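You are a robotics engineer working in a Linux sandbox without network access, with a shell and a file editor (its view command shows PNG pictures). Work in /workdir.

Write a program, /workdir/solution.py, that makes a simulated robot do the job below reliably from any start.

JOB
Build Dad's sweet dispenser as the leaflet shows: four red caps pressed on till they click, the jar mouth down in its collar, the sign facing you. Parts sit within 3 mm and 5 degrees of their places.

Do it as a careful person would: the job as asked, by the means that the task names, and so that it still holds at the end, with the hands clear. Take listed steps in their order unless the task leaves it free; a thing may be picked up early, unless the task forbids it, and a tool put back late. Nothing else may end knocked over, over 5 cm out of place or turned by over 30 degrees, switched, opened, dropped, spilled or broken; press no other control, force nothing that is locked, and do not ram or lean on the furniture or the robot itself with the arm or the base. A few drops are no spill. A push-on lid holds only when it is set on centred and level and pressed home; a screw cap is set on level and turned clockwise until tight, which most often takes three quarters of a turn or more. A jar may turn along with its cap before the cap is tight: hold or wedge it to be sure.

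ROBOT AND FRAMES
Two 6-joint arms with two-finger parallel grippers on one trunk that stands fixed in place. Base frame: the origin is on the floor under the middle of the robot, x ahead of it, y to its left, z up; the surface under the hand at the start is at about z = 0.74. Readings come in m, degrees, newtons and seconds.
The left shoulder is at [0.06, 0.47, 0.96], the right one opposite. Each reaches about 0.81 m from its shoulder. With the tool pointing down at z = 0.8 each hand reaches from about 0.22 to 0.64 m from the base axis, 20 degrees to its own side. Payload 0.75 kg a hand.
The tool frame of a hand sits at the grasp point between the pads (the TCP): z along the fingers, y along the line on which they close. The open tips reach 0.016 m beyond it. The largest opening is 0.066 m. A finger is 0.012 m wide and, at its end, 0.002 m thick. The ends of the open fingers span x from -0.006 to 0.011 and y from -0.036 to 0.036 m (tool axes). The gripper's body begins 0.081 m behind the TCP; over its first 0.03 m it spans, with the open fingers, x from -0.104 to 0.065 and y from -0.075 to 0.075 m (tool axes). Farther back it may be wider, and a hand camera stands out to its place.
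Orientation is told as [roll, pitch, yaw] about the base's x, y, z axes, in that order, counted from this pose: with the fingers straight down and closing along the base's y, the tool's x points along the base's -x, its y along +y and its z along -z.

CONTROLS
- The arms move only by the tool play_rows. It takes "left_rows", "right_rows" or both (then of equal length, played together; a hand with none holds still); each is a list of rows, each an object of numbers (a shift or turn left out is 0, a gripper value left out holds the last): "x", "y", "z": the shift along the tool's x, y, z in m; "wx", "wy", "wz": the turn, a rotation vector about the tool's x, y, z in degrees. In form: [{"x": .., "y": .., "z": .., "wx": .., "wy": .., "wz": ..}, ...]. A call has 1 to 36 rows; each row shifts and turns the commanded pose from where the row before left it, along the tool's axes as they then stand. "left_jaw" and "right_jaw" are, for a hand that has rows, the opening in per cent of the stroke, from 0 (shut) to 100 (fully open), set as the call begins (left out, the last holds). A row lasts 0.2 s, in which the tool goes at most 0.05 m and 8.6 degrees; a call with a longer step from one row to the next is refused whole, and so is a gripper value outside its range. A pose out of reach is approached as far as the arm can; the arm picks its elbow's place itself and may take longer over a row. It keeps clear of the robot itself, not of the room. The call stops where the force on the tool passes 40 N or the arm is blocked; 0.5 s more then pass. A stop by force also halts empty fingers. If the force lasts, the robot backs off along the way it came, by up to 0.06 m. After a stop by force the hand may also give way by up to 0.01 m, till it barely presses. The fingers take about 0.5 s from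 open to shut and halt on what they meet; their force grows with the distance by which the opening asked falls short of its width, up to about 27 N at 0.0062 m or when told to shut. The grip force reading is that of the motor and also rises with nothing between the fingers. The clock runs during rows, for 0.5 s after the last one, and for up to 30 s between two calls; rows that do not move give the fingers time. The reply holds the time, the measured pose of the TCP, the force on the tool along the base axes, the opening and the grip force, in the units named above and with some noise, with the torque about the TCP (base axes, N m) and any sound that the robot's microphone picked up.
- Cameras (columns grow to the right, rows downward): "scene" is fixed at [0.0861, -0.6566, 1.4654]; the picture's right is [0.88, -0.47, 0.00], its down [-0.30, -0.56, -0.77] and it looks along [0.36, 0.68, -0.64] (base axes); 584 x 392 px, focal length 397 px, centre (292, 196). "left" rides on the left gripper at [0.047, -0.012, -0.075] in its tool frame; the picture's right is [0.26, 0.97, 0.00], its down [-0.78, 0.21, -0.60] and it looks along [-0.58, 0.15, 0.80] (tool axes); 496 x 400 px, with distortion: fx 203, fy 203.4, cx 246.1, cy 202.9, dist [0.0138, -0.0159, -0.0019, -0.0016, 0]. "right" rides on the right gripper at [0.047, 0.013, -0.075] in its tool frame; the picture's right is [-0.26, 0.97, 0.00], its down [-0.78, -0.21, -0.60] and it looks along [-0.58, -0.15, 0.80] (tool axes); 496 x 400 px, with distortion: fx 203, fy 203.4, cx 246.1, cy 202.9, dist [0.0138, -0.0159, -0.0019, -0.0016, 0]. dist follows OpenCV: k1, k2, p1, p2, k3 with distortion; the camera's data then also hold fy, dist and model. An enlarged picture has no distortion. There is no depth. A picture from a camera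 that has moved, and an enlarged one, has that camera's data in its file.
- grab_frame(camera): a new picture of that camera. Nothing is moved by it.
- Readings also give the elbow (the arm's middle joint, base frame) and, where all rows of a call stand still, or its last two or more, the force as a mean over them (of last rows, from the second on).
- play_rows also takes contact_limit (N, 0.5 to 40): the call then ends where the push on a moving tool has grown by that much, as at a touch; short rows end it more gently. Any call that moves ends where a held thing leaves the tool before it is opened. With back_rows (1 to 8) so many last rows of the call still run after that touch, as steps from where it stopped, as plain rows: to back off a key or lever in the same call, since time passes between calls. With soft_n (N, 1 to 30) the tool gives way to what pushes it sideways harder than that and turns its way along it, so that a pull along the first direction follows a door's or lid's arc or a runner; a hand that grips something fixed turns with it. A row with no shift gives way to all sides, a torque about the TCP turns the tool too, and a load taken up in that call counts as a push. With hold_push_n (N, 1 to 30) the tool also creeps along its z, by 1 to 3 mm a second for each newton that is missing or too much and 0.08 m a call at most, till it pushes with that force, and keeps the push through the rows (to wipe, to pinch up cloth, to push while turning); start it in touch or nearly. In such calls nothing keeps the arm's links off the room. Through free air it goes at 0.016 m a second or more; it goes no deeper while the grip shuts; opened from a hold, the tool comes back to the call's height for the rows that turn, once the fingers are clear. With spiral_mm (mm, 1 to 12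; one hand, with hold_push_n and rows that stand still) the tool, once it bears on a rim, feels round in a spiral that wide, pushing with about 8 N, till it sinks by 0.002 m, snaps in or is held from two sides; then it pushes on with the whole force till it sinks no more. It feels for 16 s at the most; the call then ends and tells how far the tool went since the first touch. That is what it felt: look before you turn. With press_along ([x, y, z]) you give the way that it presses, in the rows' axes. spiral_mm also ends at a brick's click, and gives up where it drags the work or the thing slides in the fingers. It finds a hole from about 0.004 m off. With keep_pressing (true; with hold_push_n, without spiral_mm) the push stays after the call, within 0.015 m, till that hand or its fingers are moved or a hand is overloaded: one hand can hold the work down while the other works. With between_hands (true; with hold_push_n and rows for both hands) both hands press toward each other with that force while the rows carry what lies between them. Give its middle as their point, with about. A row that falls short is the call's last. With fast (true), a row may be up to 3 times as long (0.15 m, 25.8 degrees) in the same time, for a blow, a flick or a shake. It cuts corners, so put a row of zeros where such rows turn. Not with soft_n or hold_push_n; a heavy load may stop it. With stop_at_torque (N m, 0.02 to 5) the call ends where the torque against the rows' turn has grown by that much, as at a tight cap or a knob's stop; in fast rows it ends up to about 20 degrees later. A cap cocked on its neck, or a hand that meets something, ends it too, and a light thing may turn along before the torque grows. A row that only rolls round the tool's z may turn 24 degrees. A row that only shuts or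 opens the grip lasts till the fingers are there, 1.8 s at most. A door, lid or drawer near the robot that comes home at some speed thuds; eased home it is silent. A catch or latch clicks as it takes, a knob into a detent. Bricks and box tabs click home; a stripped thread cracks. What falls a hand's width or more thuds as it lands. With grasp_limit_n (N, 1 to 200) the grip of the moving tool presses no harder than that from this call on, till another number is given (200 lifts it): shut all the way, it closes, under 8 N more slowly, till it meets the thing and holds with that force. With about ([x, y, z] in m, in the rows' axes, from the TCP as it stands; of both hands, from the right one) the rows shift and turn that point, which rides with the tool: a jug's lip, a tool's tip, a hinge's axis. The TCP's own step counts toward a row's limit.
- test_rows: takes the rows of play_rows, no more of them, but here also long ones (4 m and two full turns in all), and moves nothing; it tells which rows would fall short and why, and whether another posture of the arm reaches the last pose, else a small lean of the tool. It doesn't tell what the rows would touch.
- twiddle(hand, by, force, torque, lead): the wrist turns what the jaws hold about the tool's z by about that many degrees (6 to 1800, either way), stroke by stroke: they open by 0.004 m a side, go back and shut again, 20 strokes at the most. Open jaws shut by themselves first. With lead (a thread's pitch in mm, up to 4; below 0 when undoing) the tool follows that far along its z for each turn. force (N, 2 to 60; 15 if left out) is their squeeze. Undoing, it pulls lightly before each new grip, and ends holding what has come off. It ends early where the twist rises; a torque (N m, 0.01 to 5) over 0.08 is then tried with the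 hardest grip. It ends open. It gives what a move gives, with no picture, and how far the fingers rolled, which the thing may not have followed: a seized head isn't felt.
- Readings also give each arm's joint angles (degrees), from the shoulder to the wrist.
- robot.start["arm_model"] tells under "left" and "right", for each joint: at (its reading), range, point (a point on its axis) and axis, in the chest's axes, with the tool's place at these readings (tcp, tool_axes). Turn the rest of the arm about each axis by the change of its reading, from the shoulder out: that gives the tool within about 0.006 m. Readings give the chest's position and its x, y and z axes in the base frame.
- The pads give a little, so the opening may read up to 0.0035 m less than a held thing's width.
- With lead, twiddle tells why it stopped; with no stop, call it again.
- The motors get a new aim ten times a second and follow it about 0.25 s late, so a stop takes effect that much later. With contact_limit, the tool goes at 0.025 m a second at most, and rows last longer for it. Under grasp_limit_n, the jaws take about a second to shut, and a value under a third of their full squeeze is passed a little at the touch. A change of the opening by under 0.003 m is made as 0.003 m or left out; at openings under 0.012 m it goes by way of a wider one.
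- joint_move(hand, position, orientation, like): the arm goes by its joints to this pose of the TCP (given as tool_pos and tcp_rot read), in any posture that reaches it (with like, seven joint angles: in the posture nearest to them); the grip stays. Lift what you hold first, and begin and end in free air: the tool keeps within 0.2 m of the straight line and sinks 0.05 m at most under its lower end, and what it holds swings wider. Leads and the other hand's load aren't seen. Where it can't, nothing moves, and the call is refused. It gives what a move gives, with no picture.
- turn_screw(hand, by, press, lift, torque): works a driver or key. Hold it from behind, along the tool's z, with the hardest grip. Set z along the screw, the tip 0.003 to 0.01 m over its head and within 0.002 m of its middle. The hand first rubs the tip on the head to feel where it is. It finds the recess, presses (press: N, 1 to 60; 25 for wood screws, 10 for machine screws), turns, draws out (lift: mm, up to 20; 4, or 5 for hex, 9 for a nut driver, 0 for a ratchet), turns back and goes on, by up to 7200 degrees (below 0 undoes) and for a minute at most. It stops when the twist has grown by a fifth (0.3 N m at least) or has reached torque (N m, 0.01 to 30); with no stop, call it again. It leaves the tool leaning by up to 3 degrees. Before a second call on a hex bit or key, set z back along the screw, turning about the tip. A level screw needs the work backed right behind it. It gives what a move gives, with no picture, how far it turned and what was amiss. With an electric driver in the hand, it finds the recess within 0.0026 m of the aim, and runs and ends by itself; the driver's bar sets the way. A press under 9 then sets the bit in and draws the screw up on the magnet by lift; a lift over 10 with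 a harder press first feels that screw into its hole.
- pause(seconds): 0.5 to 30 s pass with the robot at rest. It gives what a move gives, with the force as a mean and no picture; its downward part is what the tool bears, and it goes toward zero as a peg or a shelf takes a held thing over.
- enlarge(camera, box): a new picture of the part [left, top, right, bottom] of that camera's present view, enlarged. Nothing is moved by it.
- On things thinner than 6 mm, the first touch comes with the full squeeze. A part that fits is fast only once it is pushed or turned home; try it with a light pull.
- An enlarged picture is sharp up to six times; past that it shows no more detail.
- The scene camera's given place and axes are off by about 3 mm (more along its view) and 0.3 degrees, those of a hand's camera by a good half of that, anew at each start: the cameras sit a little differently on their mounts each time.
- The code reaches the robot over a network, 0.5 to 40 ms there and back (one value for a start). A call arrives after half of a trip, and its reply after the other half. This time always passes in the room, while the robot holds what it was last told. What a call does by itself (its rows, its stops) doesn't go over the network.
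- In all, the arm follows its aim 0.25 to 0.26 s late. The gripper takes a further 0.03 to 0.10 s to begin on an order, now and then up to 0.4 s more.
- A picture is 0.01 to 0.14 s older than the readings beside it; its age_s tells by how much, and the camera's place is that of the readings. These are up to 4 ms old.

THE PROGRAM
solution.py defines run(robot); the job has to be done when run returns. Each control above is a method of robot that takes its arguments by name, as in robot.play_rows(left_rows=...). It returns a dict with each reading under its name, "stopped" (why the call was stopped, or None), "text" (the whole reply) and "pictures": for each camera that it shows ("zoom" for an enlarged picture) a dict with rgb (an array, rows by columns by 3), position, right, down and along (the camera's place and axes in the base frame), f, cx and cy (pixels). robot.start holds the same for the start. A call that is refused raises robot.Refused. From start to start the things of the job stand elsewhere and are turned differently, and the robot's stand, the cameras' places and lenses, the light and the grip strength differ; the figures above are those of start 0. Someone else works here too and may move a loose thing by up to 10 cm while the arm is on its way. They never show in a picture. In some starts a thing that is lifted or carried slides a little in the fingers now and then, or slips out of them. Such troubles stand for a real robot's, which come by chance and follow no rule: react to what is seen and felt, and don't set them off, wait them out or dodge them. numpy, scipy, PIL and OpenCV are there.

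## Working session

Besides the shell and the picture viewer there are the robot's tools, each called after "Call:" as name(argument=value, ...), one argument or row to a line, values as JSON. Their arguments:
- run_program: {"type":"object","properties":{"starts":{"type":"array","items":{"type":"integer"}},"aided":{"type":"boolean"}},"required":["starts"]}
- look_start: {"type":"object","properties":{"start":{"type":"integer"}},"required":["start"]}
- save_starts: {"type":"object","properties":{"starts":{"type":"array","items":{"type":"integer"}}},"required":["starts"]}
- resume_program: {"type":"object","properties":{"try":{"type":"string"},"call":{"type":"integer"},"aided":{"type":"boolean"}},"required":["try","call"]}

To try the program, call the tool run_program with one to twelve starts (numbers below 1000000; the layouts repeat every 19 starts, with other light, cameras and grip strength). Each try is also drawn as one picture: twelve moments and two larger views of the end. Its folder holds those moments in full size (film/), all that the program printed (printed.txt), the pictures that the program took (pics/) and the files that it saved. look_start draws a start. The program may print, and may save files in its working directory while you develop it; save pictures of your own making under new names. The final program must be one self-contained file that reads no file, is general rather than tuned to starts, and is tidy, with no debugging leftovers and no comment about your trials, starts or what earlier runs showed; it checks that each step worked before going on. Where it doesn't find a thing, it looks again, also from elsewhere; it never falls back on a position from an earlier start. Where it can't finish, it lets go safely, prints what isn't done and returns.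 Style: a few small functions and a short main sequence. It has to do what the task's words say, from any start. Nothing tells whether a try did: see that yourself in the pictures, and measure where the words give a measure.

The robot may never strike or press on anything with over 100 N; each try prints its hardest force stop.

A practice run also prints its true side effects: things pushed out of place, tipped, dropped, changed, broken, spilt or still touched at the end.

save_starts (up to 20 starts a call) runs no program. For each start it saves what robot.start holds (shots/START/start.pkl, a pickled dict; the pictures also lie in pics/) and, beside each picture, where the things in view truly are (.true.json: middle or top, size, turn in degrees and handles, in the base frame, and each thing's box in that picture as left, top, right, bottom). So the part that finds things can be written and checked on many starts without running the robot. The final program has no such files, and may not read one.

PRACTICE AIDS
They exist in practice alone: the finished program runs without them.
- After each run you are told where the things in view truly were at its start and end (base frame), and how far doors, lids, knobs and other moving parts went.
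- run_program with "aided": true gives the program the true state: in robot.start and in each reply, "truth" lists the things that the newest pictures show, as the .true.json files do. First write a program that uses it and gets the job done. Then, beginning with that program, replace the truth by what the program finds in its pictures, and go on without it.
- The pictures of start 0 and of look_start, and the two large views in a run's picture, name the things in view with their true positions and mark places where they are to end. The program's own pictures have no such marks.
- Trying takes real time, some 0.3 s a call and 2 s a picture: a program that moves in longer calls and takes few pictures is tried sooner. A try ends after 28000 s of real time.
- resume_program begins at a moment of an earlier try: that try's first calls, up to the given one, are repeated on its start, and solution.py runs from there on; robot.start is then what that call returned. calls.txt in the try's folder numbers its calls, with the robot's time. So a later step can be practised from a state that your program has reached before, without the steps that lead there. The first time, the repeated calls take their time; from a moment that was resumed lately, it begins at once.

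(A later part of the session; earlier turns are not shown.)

View /workdir/runs/075_start216/film.png

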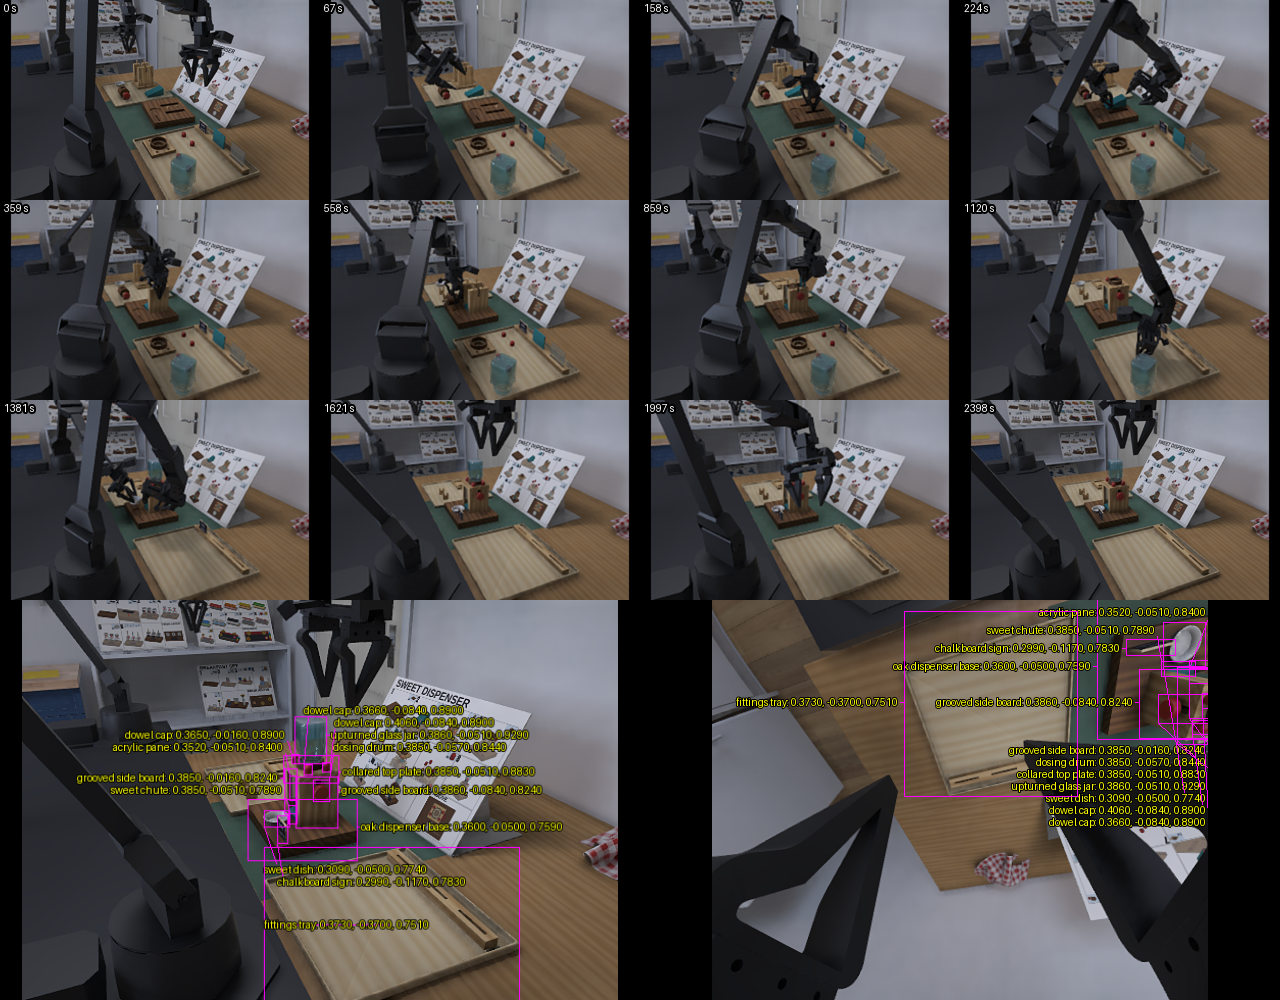

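```bash
cd /workdir && cat src/p7_job.py
```

```text
# ------------------------------------------------------------------------------------ handling

ASKEW = (3, 3, 3, 0.5, 0.5, 0.5)
SETTLED = (1.5, 1.5, 2, 2, 2, 2)
LEANING = (0.4, 0.4, 0.1, 0.2, 2, 0.3)
HOME = 2.5


def note(*words):
    pass


def draw_back(arm, distance):
    arm.slide(backed(arm.pose, distance), 25)


def reach_in(arm, tool, away):
    """Go down the tool's axis to a pose, correcting on the way; draws back if something is in the way."""
    for distance, allowed in ((max(away / 2, 16), 12), (7, 11), (0, 9), (0, 7), (0, 4.5)):
        if norm(six(inv(backed(tool, distance)) @ arm.pose)[:3]) > (1.3 if allowed > 5 else 3):
            arm.slide(backed(tool, distance), free=False)
            if (arm.pose - arm.bound_for)[2, 3] > allowed:
                draw_back(arm, away - distance + 10)
                raise Stuck("something is in the way of the %s hand" % arm.name)
            arm.learn()


def grasp(bench, arm, thing, grip, gap):
    """Look at a thing from close by, and close the fingers on it."""
    planned, tool = thing.pose, thing.pose @ grip.tool
    away = stand_off(thing, planned, tool)
    park(bench, arm.other)
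    if arm.gap < FULL_GAP - 3:
        arm.jaw(FULL_GAP)
    go_to(bench, arm, backed(tool, away))
    if not look_again(bench, arm, thing):
        raise Stuck("the %s is not where it was" % thing.name, thing)
    if norm(thing.corners - apply(planned, thing.shape.corners)).max() > 9:
        del thing.grips_tried[-1:]
        raise Stuck("the %s does not stand as planned" % thing.name)
    if gap < FULL_GAP:
        arm.jaw(gap)
    reach_in(arm, thing.pose @ grip.tool, away)
    note("grasp", thing.name, six(inv(thing.pose @ grip.tool) @ arm.pose))
    arm.jaw(0)
    note(" gap", arm.gap, grip.width, (arm.pose - arm.bound_for)[:3, 3])
    if not grip.width - PAD_GIVE < arm.gap < grip.width + 3:
        arm.jaw(gap)
        draw_back(arm, away)
        raise Stuck("the fingers missed the %s" % thing.name)


def lifted_share(bench, arm, start):
    """Look what share of the hand's lift the held part has gone along from where it stood, and allow for that."""
    part, holds, results = arm.load, (start @ inv(arm.load.local), arm.hold.pose), []
    view = arm.picture(np.vstack([part.corners, apply(start, part.shape.corners)]), 1.25)
    for share in np.linspace(1, 0, 8):
        arm.hold.put(between(*holds, share), arm)
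        if results and (results[0][0] > 0.75 or part.corners[:, 2].max() < apply(arm.pose, TIP)[2]):
            break
        results.append((fit([view], [part], in_hand(arm), bench.known()) - 0.15 * (share < 1), share))
    score, share = max(results)
    note(" lifted", part.name, np.array([r[0] for r in results]) * 10, share)
    share = share if score > 0.45 else 1
    arm.hold.put(between(*holds, share), arm)
    return share


def pick(bench, arm, part, grip):
    """Take a part and lift it out of where it stands; if it stays behind, let go of it again."""
    part.grips_tried.append(grip.tool)
    grasp(bench, arm, part, grip, min(FULL_GAP, grip.width + 16))
    start, parent = part.pose, part.parent
    along_pads = six(pose(-PAD) @ inv(arm.pose) @ part.pose @ grip.tool @ pose(PAD)) * [1, 0, 1, 0, 1, 0]
    arm.hold.local, part.local, part.parent = pose(PAD) @ from_six(along_pads), pose(-PAD) @ inv(grip.tool), arm.hold
    arm.load, arm.grip, arm.sounds, arm.goal = part, grip, [], arm.told_joints
    arm.slide(raised(arm.pose, 35), 8)
    if lifted_share(bench, arm, start) < 0.2:
        release(bench, arm, start, parent)
        raise Stuck("the %s has not come up with the hand" % part.name)
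    arm.sag = np.clip(arm.overlap - ROOMY, 0, 14)


def hidden_by(covers, eye, points, grow=-0.1):
    """Which of the points lie behind one of these (shape, pose) as seen from the eye."""
    return np.any([shape.hides(apply(inv(P), eye), apply(inv(P), points), grow) for shape, P in covers], axis=0)


def depth_cue(part, T, eye, sight, covers, hand):
    """How many mm of a part's outline at T show from the eye in such a way that they tell its depth along a line of sight."""
    ids = part.shape.outline(apply(inv(T), eye))
    points = apply(T, part.shape.points[ids])
    normals = np.cross(part.shape.along[ids] @ T[:3, :3].T, points - eye)
    shown = ~(hidden_by(covers, eye, points) | hidden_by(hand, eye, points, 2.5))
    return shown @ (part.shape.length[ids] * (normals @ unit(sight) / (norm(normals) + 1e-9)) ** 2)


def post_watcher(bench, arm, seat):
    """Bring the other hand to a new place from which it sees the held part go into a seat, across the pads if it can."""
    part, watcher, tool = arm.load, arm.other, seat.handover @ inv(arm.carried)
    points = apply(raised(seat.pose, seat.depth + 4), part.shape.points[part.shape.points[:, 2].argsort()[::3]])
    foot, weights = points[:len(points) // 4].mean(0), np.linspace(1, 0.2, len(points))
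    ways = (tool, backed(tool, 90), raised(tool, seat.depth - seat.glide + HOVER), arm.pose)
    busy = bench.standing() + [shape for T in ways for shape in arm.body(arm.solve(T), FULL_GAP)]
    covers = [(t.shape, t.pose) for t in bench.known() if not t.kind.clear and t is not part]
    hand_over, hand_down = [arm.body(arm.solve(T), arm.gap) for T in (ways[2], raised(tool, 2))]
    options, own_sight = [], foot - (tool @ arm.eye)[:3, 3]
    for distance, lean, sideways in itertools.product((240, 300, 380), (25, 40, 55), span(45, 15)):
        T = lookout(watcher, foot, distance, lean, sideways, 0)
        if watcher.room(T) > 5:
            eye = (T @ watcher.eye)[:3, 3]
            hidden = np.average(hidden_by(covers + hand_over, eye, points), weights=weights)
            cue = depth_cue(part, raised(seat.handover, 2), eye, own_sight, covers, hand_down) * (240 / distance) ** 2
            crossing = (np.sin(np.radians(angle(foot - eye, own_sight))) + abs(unit(foot - eye) @ tool[:3, 1])) / 2
            stale = watcher.watching and angle(foot - eye, foot - (watcher.pose @ watcher.eye)[:3, 3]) < 30
            options.append((hidden + 2 * max(0, 1 - cue / 15) - crossing + distance / 1000 + stale, T))
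    for _, T in sorted(options, key=lambda option: option[0]):
        if clearance(watcher.body(watcher.solve(T), watcher.gap), busy) >= 30:
            travel(bench, watcher, T)
            watcher.watching = True
            return


def look_at_seat(bench, arm, part, seat):
    """Pictures of a part and its seat from this hand and from its watcher, aligned with what bears the seat."""
    around = apply(seat.pose, part.shape.corners + 15 * np.sign(part.shape.corners) * [1, 1, 0])
    own, *others = [hand.picture(np.vstack([part.corners, around]), 1.25) for hand in (arm, arm.other) if hand is arm or hand.watching]
    seen = align(bench, own, seat.parent, seat.parent, AT_REST)
    others = [view for view in others if align(bench, view, seat.parent, view, ASKEW)]
    if not seen and not others:
        raise Stuck("the %s is not where it was" % seat.parent.name, seat.parent)
    return [own] + others


def in_hand(arm):
    """How freely a held part may have moved: along the pads rather than across them, and a sheet most of all."""
    return {arm.hold: (3, 0.5, 3, 0.15, 3, 0.15) if arm.load.kind in SHEETS else (3, 1, 3, 1, 3, 1)}


def slipped_poses(arm, views, hold, slide, reach):
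    """The likeliest poses of the held part if it has slid about so far down from a hold, and turned between the pads."""
    part, shifts = arm.load, grid(13, 1.3)[:, [0, 2, 1]] @ arm.pose[:3, :3].T
    turns = [arm.pose @ hold @ pose(turn=Y * turn) @ part.local @ pose(-Z * slide) for turn in span(reach, 3)]
    return [T for view in views for T in rank_poses(view, part, turns, shifts, spread_for(view, part.middle, 1.3), 3)]


def find_in_hand(bench, arm, views):
    """Fit the held part; while that is poor, search along the line of sight and ever wider between the pads.

    False if it is not seen.
    """
    part, before, slides = arm.load, arm.hold.local, np.arange(0, max(arm.overlap - 6, 1), 20)

    def fit_from(T, doubt):
        arm.hold.put(T @ inv(part.local), arm)
        return fit(views, [part], in_hand(arm), bench.known()) - doubt, arm.hold.local

    results = [fit_from(part.pose, 0)]
    if results[0][0] < 0.8:
        starts = [pose(depth * unit(part.middle - views[0].pose[:3, 3])) @ part.pose for depth in (-6, -3, 3, 6)]
        results += [fit_from(T, 0.08) for T in slipped_poses(arm, views, before, 0, 24) + starts]
    if max(score for score, _ in results) < 0.68:
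        results += [fit_from(T, 0.16) for slide in slides for T in slipped_poses(arm, views, before, slide, 72)]
    score, arm.hold.local = max([(0.35, before)] + results, key=lambda result: result[0])
    note("  in hand", np.array([r[0] for r in results]) * 10, six(inv(before) @ arm.hold.local))
    return score > 0.35


def look_at_load(bench, arm):
    find_in_hand(bench, arm, [arm.picture(np.vstack([arm.load.corners, arm.load.corners - Z * arm.sag]), 1.4)])


def rise(part, seat):
    """How far the highest corner of a part is over its place in a seat."""
    return (part.corners - apply(seat.pose, part.shape.corners))[:, 2].max()


def watch(bench, arm, seat):
    """Refine the poses of the held part and of its seat from pictures; gives the part's rise."""
    part = arm.load
    before = arm.hold.local  # note
    views = look_at_seat(bench, arm, part, seat)
    if not find_in_hand(bench, arm, views):
        raise Stuck("the %s is not seen in the hand" % part.name)
    hosts = [t for t in bench.riding(seat.parent) if t.kind is seat.host]
    loose = {**in_hand(arm), seat.parent: NEARLY, **{view: NEARLY[:5] + (0.3,) for view in views[1:]}}
    fit(views, [part] + hosts, loose, bench.known())
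    note(" watch", len(views), agreement([Edges(v, part, bench.known()) for v in views]) * 10, six(inv(before) @ arm.hold.local), "at", six(inv(seat.pose) @ part.pose), "rise", rise(part, seat))
    return rise(part, seat)


def leans(bench, views):
    """By how many mm the top of each side board stands too far out: the likeliest answer from these views, and its close rivals."""
    things, results = [t for t in bench.riding(bench.base) if not t.kind.clear], []
    boards = [t for t in things if t.kind is BOARD]
    upright, askew = {node: node.local for node in boards + views}, dict.fromkeys(views, ASKEW)
    for angles in ((0, 0), (1.2, 1.2), (2.5, 0), (0, 2.5), (2.5, 2.5)):
        for board, lean in zip(boards, angles):
            board.local = board.local @ pose(turn=-Y * lean)
        fit(views, things, askew, bench.known(), WIDE[2:])
        score = fit(views, things, {**askew, **dict.fromkeys(boards, LEANING)}, bench.known(), WIDE[3:])
        results.append((score - sum(angles) / 200, {t: abs(apply(t.local, Z * 112)[0]) - abs(t.seat[0, 3]) for t in boards}))
        for node, local in upright.items():
            node.local = local
    note(" splay", *[np.r_[10 * score, list(tops.values())] for score, tops in results])
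    results.sort(key=lambda result: -result[0])
    return [tops for score, tops in results if score > results[0][0] - 0.03]


def splay(bench, arm, part, seat):
    """Look by how much the tops of the boards are too far apart for a sheet; an edge beside its groove adds to that."""
    if part.kind not in SHEETS or seat.host is not BOARD:
        return 0.0
    views = look_at_seat(bench, arm, part, seat)
    answers = leans(bench, views)
    if arm.load and len({sum(tops.values()) > WEDGED for tops in answers}) > 1:
        post_watcher(bench, arm, seat)
        answers = leans(bench, views + look_at_seat(bench, arm, part, seat)[1:])
    return sum(answers[0].values())


def look_round(bench, sides):
    """Pictures of the dispenser from each free hand, turned sideways by each of these angles, and aligned with it."""
    views, corners = [], np.vstack([t.corners for t in bench.riding(bench.base)])
    for arm, sideways in itertools.product(bench.free_arms(), sides):
        park(bench, arm.other)
        if go_and_see(bench, arm, bench.base.middle + 70 * Z, 300, 35, sideways * arm.side):
            view = arm.picture(corners)
            views += [view] if align(bench, view, bench.base, view, ASKEW) else []
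    return views


def stand_upright(bench, board):
    """Pinch a peg of a leaning board, and bring it to where it belongs; False if no free hand finds one."""
    grips = all_grips(board, [((0, 20 * side, 124), X, 6) for side in BOTH])
    move = best_move(bench.free_arms(), None, Station(bench, board, [board.pose], 0, 22), grips)
    if move.arm is None:
        return False
    arm, grip = move.arm, move.grip
    park(bench, arm.other)
    go_to(bench, arm, backed(board.pose @ grip.tool, 50))
    if not align(bench, arm.picture(np.vstack([bench.base.corners, board.corners])), bench.base, bench.base, AT_REST):
        return False
    tool = board.pose @ grip.tool
    arm.jaw(28)
    reach_in(arm, tool, 50)
    arm.jaw(0)
    for _ in range(6):
        miss = (apply(tool, PAD) - apply(arm.pose, PAD))[:2]
        note("  peg", miss, arm.gap)
        if abs(miss @ tool[:2, 1]) > 0.4:
            arm.creep(apply(arm.pose, PAD), np.r_[0.7 * miss, np.zeros(4)], sweeps(arm, 0), False)
    arm.jaw(28)
    draw_back(arm, 50)
    arm.jaw(FULL_GAP)
    return True


def square_up(bench):
    """Stand the side boards upright if they lean apart; gives their splay at each look."""
    splays = []
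    while True:
        views = look_round(bench, (35, 0)[:3 - len(bench.free_arms())])
        if not views:
            raise Stuck("the base is not where it was", bench.base)
        tops = leans(bench, views)[0]
        splays.append(sum(tops.values()))
        if splays[-1] < 0.7 * WEDGED or len(splays) > 3 or not stand_upright(bench, max(tops, key=tops.get)):
            return splays


def is_free(bench, arm, tool):
    """Whether the arm reaches a tool pose and meets nothing there."""
    return arm.room(tool) > 0 and clearance(arm.body(arm.solve(tool), arm.gap), bench.standing()) > 0


def lower(bench, arm, target, height, free=True):
    """Bring the held part to a height over a pose, unless it has turned in the fingers so far that the hand cannot follow."""
    tool = raised(target, height) @ inv(arm.carried)
    if angle(tool[:3, 2], arm.pose[:3, 2]) > 12 and not is_free(bench, arm, raised(tool, -8)):
        raise Stuck("the %s has turned in the fingers" % arm.load.name)
    arm.slide(tool, 8, free)
    note("  lower %.1f" % height, six(inv(target) @ arm.load.pose))


def sweeps(arm, wide):
    """A pattern of shifts, one a row: fast along the line on which the fingers close, and slowly across it."""
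    rows = int(6 * np.ceil(1.4 * wide)) or 2
    k, closing = np.arange(1, rows + 1), unit(arm.pose[:2, 1])
    return wide * (np.outer(np.sin(k * np.pi / 3), closing) + np.outer(0.7 * np.sin(2 * np.pi * k / rows), closing[::-1] * [-1, 1]))


def let_down(arm, target, rim, end, widest=3.0):
    """Let the held part down to a height over a pose, keeping it in line, and most slowly at the rim of its seat.

    Where it stalls it is pressed lightly and swept about, ever wider, till it sinks or that is given up.
    """
    part, aimed, slack = arm.load, np.inf, 11.0
    for _ in range(40):
        miss = np.r_[(target - part.pose)[:3, 3], six(target @ inv(part.pose))[3:]]
        height, inside = -miss[2], -miss[2] < rim - 3
        taken_up = np.clip(height - aimed, 0, slack) if height > rim + 1.5 else 0
        aimed, slack = min(aimed + taken_up, height), slack - taken_up
        pressed = height - aimed
        note("  creep %.1f" % aimed, six(inv(target) @ part.pose))
        if height < end or arm.clicked or pressed > (10 if inside and height > HOME else 4):
            return
        drop = np.clip(max((aimed - rim - 1) / 2, min(rim - height - 1, (aimed - end) / 2, 6 - pressed)), 0.8, 5)
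        wide = min((pressed + 0.5) / (1 + inside), widest) if pressed > 0.7 and height > HOME else 0
        step = np.r_[0.7 * miss[:2], -drop, np.clip(0.5 * miss[3:5], -0.3, 0.3), 0.7 * miss[5]]
        arm.creep(apply(part.pose, Z * part.shape.corners[:, 2].min()), step, sweeps(arm, wide), inside and height > 8)
        aimed -= drop


def press_till_click(arm, point, most):
    """Push a point of the tool straight down, harder and harder, till a cap clicks or the tool slips past it."""
    aim = start = arm.pose
    try:
        for force in range(4, most, 3):
            if arm.clicked or (start - arm.pose)[2, 3] > 8:
                break
            arm.press(aim, apply(arm.pose, point), -force * Z)
            aim = pose(0.5 * (start - arm.pose)[:3, 3] * [1, 1, 0]) @ aim
            note("  press", force, (arm.pose - start)[:3, 3], arm.reply[arm.name + "_contact_force"])
    except Stuck as trouble:
        print(trouble)
    arm.relax()


def press_home(bench, arm, seat):
    """Press the held cap on, lightly at first; False if it stays silent and a look from a new place shows it off its peg."""
    for most in (8, 17):
        press_till_click(arm, arm.carried[:3, 3], most)
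        if arm.clicked or not arm.holds:
            break
        post_watcher(bench, arm, seat)
        watch(bench, arm, seat)
        off = six(inv(seat.pose) @ arm.load.pose)
        if norm(off[:3]) > 4 or norm(off[3:5]) > 12:
            return False
    return True


def tamp(bench, arm, cap, seat):
    """Press a cap home with the shut fingertips, where it was too tight for the grip on its sides."""
    for _ in range(3):
        inspect(bench, arm, cap, seat)
        tip = TIP + X * np.clip(-25 * arm.pose[2, 0], -4, 4)
        tool = pose(apply(cap.pose, 16 * Z) - apply(arm.pose, tip)) @ arm.pose
        arm.jaw(0)
        for height in (16, 9, 5, 3):
            arm.slide(raised(tool, height), 8)
        arm.slide(raised(tool, -1), 8, False)
        press_till_click(arm, tip, 36)
        arm.slide(raised(arm.pose, 25))
        arm.jaw(FULL_GAP)
        if arm.clicked:
            return
    if not arm.sounds:
        cap.put(cap.pose)
        raise Stuck("the %s does not click" % cap.name)


def lowest(bench, arm, seat):
    """The least height over a seat to which the hand can bring its part without meeting anything."""
    for height in np.arange(1, 9 if arm.load.kind is DISH else 4) + seat.glide:
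        if is_free(bench, arm, raised(seat.pose, height) @ inv(arm.carried)):
            return height


def insert(bench, arm, seat):
    """Line the held part up over a seat and let it in; a cap is pressed on.

    Where it stays on the rim it is lifted and tried again, a little further to the side to which it has tipped.
    The sinking arm drifts ahead, so the jar, which has much play, is aimed a millimetre short within its collar.
    """
    part, rim, aside = arm.load, seat.depth, np.zeros(3)

    def wedged():
        return splay(bench, arm, part, seat) > WEDGED

    travel(bench, arm, way_out(bench, arm, raised(seat.pose, rim + HOVER) @ inv(arm.carried)))
    for attempt in range(6):
        if attempt % 2 == 0:
            post_watcher(bench, arm, seat)
            watch(bench, arm, seat)
        lower(bench, arm, seat.pose, rim + 12, attempt == 0)
        watch(bench, arm, seat)
        end = lowest(bench, arm, seat)
        note("  lowest", end)
        if end is None or attempt and wedged():
            break
        let_down(arm, pose(aside) @ seat.pose, rim, max(rim - 3.5, end), 2.5 + attempt / 2)
        if arm.clicked or watch(bench, arm, seat) < max(rim - 1, end + 3) and not wedged():
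            let_down(arm, pose(-X * (part.kind is JAR)) @ seat.pose, rim, end)
            down = arm.clicked or watch(bench, arm, seat) < end + 3 + 0.3 * seat.glide
            if down and not wedged() and (part.kind is not CAP or press_home(bench, arm, seat)):
                return
        if angle(part.pose[:3, 2], Z) > 2.5:
            aside = 0.7 * aside + 0.8 * unit(part.pose[:3, 2] * [1, 1, 0])
        arm.relax()
        arm.slide(raised(arm.pose, max(rim + 3 - rise(part, seat), 4)), 8, False)
    lower(bench, arm, seat.pose, rim + HOVER, False)
    raise Stuck("the %s does not go in" % part.name)


def set_down(bench, arm, target):
    """Put the held part down on a free spot and let go."""
    part = arm.load
    travel(bench, arm, way_out(bench, arm, raised(target, HOVER) @ inv(arm.carried)))
    look_at_load(bench, arm)
    for height in (HOVER, 12):
        lower(bench, arm, target, height)
    let_down(arm, target, 0, -4, 0)
    release(bench, arm, part.pose if is_toppled(part) else bench.upright(part))


def release(bench, arm, T, parent=None):
    """Let go of the part, which comes to rest at T, opening as wide as there is room for, and draw back."""
    part, gaps = arm.load, np.minimum(arm.grip.width + np.array([23, 17, 12, 7.5]), FULL_GAP)
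    arm.relax()
    arm.jaw(next((gap for gap in gaps if clearance(fingers(raised(arm.pose, 4), gap), bench.standing()) > 2.5), gaps[-1]))
    part.put(T, parent)
    arm.load, arm.goal = None, arm.told_joints
    draw_back(arm, stand_off(part, T, arm.pose))
    arm.jaw(FULL_GAP)


def free_boards(bench, arm, part, seat):
    """Where a sheet has left the boards leaning apart, stand them upright and come back; it is wedged if they do not stay so."""
    if splay(bench, arm, part, seat) > WEDGED:
        lookout_pose = arm.pose
        if square_up(bench)[-1] > WEDGED:
            raise Stuck("the %s forces the side boards apart" % part.name)
        park(bench, arm.other)
        go_to(bench, arm, lookout_pose)


def inspect(bench, arm, part, seat):
    """Look whether a part that was let go of sits right down in its seat; if not, it counts as loose again."""
    part.put(seat.pose)
    free_boards(bench, arm, part, seat)
    views, results = look_at_seat(bench, arm, part, seat), []
    may_lean = part.kind is SIGN and seat.parent is bench.base
    for height in np.arange(0, seat.depth + 6, 3.0):
        for lean in (0, -2.5, 2.5, -5, 5) if may_lean and height == 0 else (0,):
            part.put(raised(seat.pose, height) @ pose(turn=X * lean))
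            results.append((fit(views, [part], {part: SETTLED}, bench.known()) - 0.08 * (height > 0), part.pose))
        if height == 0 and max(score for score, _ in results) > 0.8:
            break
    score, T = max(results, key=lambda result: result[0])
    part.put(T)
    correct_facing(bench, views, part)
    off = six(inv(seat.pose) @ part.pose)
    note("inspect", part.name, np.array([r[0] for r in results]) * 10, off)
    if score < 0.5 - 0.15 * part.kind.clear:
        raise Stuck("the %s is not in its place" % part.name, part)
    if norm(off[:3]) > 3 or norm(off[3:5]) > 5 or abs(off[5]) > 4:
        raise Stuck("the %s does not sit right" % part.name)
    note("  top", apply(inv(seat.pose) @ T, 2 * part.shape.middle)[1])
    if may_lean and abs(apply(inv(seat.pose) @ T, 2 * part.shape.middle)[1]) > 2.4:
        raise Stuck("the %s leans in its slot" % part.name)
    part.put(seat.pose, seat.parent)


def move_part(bench, part, regrip):
    """Take a part to its seat, or to a spot from which another grip takes it there, or else make room for that."""
    bench.level_base()
    move = plan_move(bench, part, regrip) or plan_aslant(bench, part) or plan_lying(bench, part) or plan_room(bench, part)
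    part, arm, seat = move.part, move.arm, move.seat
    note("plan", part.name, move.arm.name, bool(seat and seat.parent is bench.base), "%.1f" % move.cost, six(move.grip.tool))
    if arm.load is None:
        pick(bench, arm, part, move.grip)
    park(bench, arm.other)
    if seat is None:
        return set_down(bench, arm, move.target)
    try:
        insert(bench, arm, seat)
    except Stuck:
        if arm.holds or norm((part.pose - seat.pose)[:2, 3]) > 8:
            raise
        print("The %s has slipped out over its place." % part.name)
    release(bench, arm, seat.pose, seat.parent)
    if not arm.clicked:
        (tamp if part.kind is CAP else inspect)(bench, arm, part, seat)


def install(bench, part):
    """Move a part till it is in its seat; one that is still in a hand from a failed try is gripped anew.

    A base that has been moved while it is still bare is brought back first.
    Where leaning side boards may have kept a part out, they are squared up instead, and its grip is kept.
    """
    if part.local is None:
        search(bench, part)
    if bench.loose() == bench.parts:
        bring_base(bench)
    regrip = any(arm.load is part for arm in bench.arms)
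    for moves in range(5):
        if part in bench.loose():
            if regrip and moves < 2 and part.kind in (PANE, PANEL, PLATE):
                splays = square_up(bench)
                regrip = splays[-1] > splays[0] - 1
            move_part(bench, part, regrip and moves == 0)
    if part in bench.loose():
        raise Stuck("the %s does not get to its place" % part.name)


def review(bench):
    """Look the dispenser over from both sides; the parts that do not show in their places count as lost."""
    views = look_round(bench, (0, 35))
    for part in bench.parts:
        edges = [Edges(view, part, bench.known()) for view in views]
        scores = [agreement([e]) for e in edges if e.shown > 0.3]
        note("review", part.name, np.array(scores) * 10, np.array([e.shown for e in edges]) * 10)
        if len(scores) > 1 and max(scores) < 0.35:
            part.local, part.parent = None, None


# ------------------------------------------------------------------------------------ the base


def plan_drag(bench, target):
    """The move that takes the base as far as may be towards a pose. Only the land between the mortises turns it."""
    base = bench.base
    for share in (1, 0.7, 0.4, 0.2):
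        end, best = between(base.pose, target, share), Move(np.inf)
        grips = [g for g in all_grips(base) if g.width > 20 or abs(yaw_of(inv(base.pose) @ end)) < 4]
        for arm in bench.free_arms():
            smooth = [g for g in grips if all(strain(arm, [between(base.pose, end, s) @ g.tool for s in (a, a + 0.34)]) < np.inf
                                              for a in (0, 0.33, 0.66))]
            for grip in smooth:
                grip.rank = 0 if grip.width > 20 else 10
            move = best_move([arm], Station(bench, base, [base.pose], 0, 12), Station(bench, base, [end], 0, 12), smooth, best.cost)
            best = move if move.arm else best
        if best.arm:
            return best
    raise Stuck("the base is out of reach")


def drag(bench, move):
    """Grip the base and slide it to a pose in short steps; the command runs ahead by as much as the arm trails."""
    arm, base, gap, turns = move.arm, bench.base, move.grip.width + 12, move.grip.width > 20
    grasp(bench, arm, base, move.grip, gap)
    start, command = base.pose, arm.pose
    count = int(max(norm((move.target - start)[:2, 3]) / 20, abs(yaw_of(inv(start) @ move.target)) / 12)) + 1
    for k in range(1, count + 6):
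        before, way = arm.pose, between(start, move.target, min(k / count, 1))
        miss, turn = (way - base.pose)[:3, 3] * [1, 1, 0], turns * yaw_of(inv(base.pose) @ way)
        if k > count and norm(miss) < 5 and abs(turn) < 2.5:
            break
        about = base.pose[:3, 3] + (command - arm.pose)[:3, 3]
        command = pose(about + 0.8 * miss, Z * 0.8 * turn) @ pose(-about) @ command
        if norm((command - arm.pose)[:3, 3]) > 100 or arm.room(command) < -6:
            break
        arm.slide(command, 8, False)
        guess = arm.pose @ inv(before) @ base.pose
        base.put(flat(*guess[:2, 3], base.pose[2, 3], yaw_of(guess)))
        seen = k % 2 or look_again(bench, arm, base, 21)
        note(" drag", seen, six(base.pose), miss, turn, (arm.pose - command)[:3, 3], arm.gap)
        if not seen:
            break
    arm.relax()
    arm.jaw(gap)
    arm.goal = arm.told_joints
    draw_back(arm, 60)
    arm.jaw(FULL_GAP)
    if not look_again(bench, arm, base, 21):
        raise Stuck("the base is not where it was", base)


def bring_base(bench):
    """Slide the base to the front of the mat, where both hands reach it, with its front to the robot."""
    for _ in range(8):
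        goal, middle = base_goal(bench)
        (x, y), turn = bench.base.pose[:2, 3], wrap(yaw_of(goal) - yaw_of(bench.base.pose))
        if norm(goal[:2, 3] - (x, y)) < 14 and abs(turn) < 5:
            return
        if abs(turn) > 20:
            centred = abs(y - middle) < 8 and x < goal[0, 3] + 40
            goal = flat(goal[0, 3] + 10, middle, goal[2, 3], yaw_of(bench.base.pose) + centred * np.clip(turn, -100, 100))
        move = plan_drag(bench, goal)
        note("plan drag", move.arm.name, move.cost, move.grip.width, six(move.grip.tool), six(move.target))
        drag(bench, move)
    raise Stuck("the base does not get to its place")
```

```bash
cd /workdir && cat src/p8_main.py; cat dev/offline.py; cat /tmp/o205.py
```

```text
# ------------------------------------------------------------------------------------ the job


def free_hands(bench):
    """Take both hands up and away; gives the parts that have fallen from them."""
    fallen = []
    for arm in sorted(bench.arms, key=lambda a: a.pose[2, 3]):
        part = arm.load
        if part and arm.clicked:
            release(bench, arm, bench.seats(part)[0].pose, bench.base)
        elif part and not arm.holds:
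            part.put(bench.upright(part))
            arm.load = None
            fallen.append(part)
        elif part and part.kind not in SHEETS:
            look_at_load(bench, arm)
        arm.relax()
        if arm.load is None and arm.gap < FULL_GAP - 3:
            arm.jaw(arm.gap + 10)
        arm.slide(way_out(bench, arm, arm.pose), 8)
        park(bench, arm)
        if arm.load is None:
            arm.jaw(FULL_GAP)
    return fallen


def persist(bench, step, *parts):
    """Do a step; after a mishap, look where things are now and try again."""
    trouble = None
    for attempt in range(7):
        try:
            if trouble:
                lost = free_hands(bench) + [thing for thing in [trouble.thing] if thing]
                if attempt == 3 and step is not calibrate:
                    survey(bench)
                for thing in lost:
                    search(bench, thing)
            return step(bench, *parts)
        except Stuck as stuck:
            note("STUCK", stuck)
            print("Mishap:", stuck)
            trouble = stuck
    raise trouble


def let_go(bench):
    """Put back whatever a hand still holds, and clear both hands away."""
    for _ in range(4):
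        try:
            free_hands(bench)
            for part in [arm.load for arm in bench.arms if arm.load]:
                move_part(bench, part, True)
            free_hands(bench)
            return
        except Stuck as stuck:
            print("Mishap:", stuck)


def run(robot):
    bench = Bench(robot)
    try:
        for step in (calibrate, survey, bring_base):
            persist(bench, step)
        for _ in range(3):
            for part in bench.parts:
                persist(bench, install, part)
            persist(bench, review)
            if not bench.loose():
                break
    except Stuck as trouble:
        print("Stopped:", trouble)
    let_go(bench)
    print("Not in place: " + ", ".join(part.name for part in bench.loose()) if bench.loose() else "The dispenser is built.")
"""replay plain pictures of an unaided run: calibration + survey"""
import pickle,sys,glob,json,os,time; sys.path.insert(0,'/workdir/dev')
from harness import *
from PIL import Image
class Stub:
    Refused=ValueError
    def __init__(s,n): s.start=pickle.load(open('/workdir/shots/%d/start.pkl'%n,'rb'))
def data(run,k):
    f='/workdir/runs/%s/pics/%03d_zoom'%(run,k); d=json.load(open(f+'.json')); d['rgb']=np.array(Image.open(f+'.png').convert('RGB')); return d
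def shot(run,k,arm,gap=66):
    d=data(run,k); arm.gap=gap; arm.set_told(camera_pose(d)@inv(arm.mount)); return View(d,arm)
def away(arm): arm.gap=66; arm.set_told(flat(270,430*arm.side,1120)@DOWN)
def numbers(run): return sorted(int(f.split('/')[-1].split('_')[0]) for f in glob.glob('/workdir/runs/%s/pics/*zoom.png'%run))
def setup(run):
    n=int(run.split('start')[1]); b=Bench(Stub(n)); cache='/tmp/off_%s.pkl'%run
    if not os.path.exists(cache):
        it=iter(numbers(run)); keep=core.travel,core.park,Arm.picture
        def tr(b,arm,T): arm.set_told(arm.shoulder@frames(arm.solve(T)-arm.errors[:6])[-1])
        core.travel=tr; Arm.picture=lambda s,*a,**k:shot(run,next(it),s)
        calibrate(b); survey(b); core.travel,core.park,Arm.picture=keep
        pickle.dump(([a.errors for a in b.arms],{t.name:t.pose for t in b.known()}),open(cache,'wb')); print('next pic',next(it))
    E,P=pickle.load(open(cache,'rb'))
    for a,e in zip(b.arms,E): a.set_errors(e); away(a)
    for t in [b.base]+b.trays+b.parts:
        if t.name in P: t.put(P[t.name]); b.settle(t)
    return b,{t.name:t for t in [b.base]+b.trays+b.parts}
import sys; sys.path.insert(0,'/workdir/dev')
from offline import *
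core.note=lambda *a:print(*a)
run='072_start205'
b,T=setup(run); R=b.arms[1]; jar=T['jar']
print(six(b.base.pose),six(b.trays[1].pose),six(jar.pose))
d=jar.pose[:2,3]-[397,-275]
b.base.put(flat(367+d[0],13+d[1],770,-92))
for p in b.parts[:b.parts.index(jar)]: s=b.seats(p)[0]; p.put(s.pose,s.parent)
jar.grips_tried=[np.eye(4)]
views=[shot(run,k,R) for k in (874,876,878)]
jar.put(flat(395,-220,746,0))
print(find(b,views,jar,np.r_[395,-220,TABLE],140)); print(jar.pose.round(2),jar.middle); away(R)
pickle.dump({t.name:t.pose for t in b.known()},open('/tmp/j205.pkl','wb'))
src=Station(b,jar,[jar.pose],35,16)
for g in all_grips(jar):
  for a in b.arms:
    t=jar.pose@g.tool
    if t[2,2]<-0.5: print(a.name,t[:3,2].round(2),'room %.0f'%a.room(t),a.solve(t),'strain %.1f'%src.options(a,g)[0][0],'crowd %.1f'%src.crowding(a,g,jar.pose))
```

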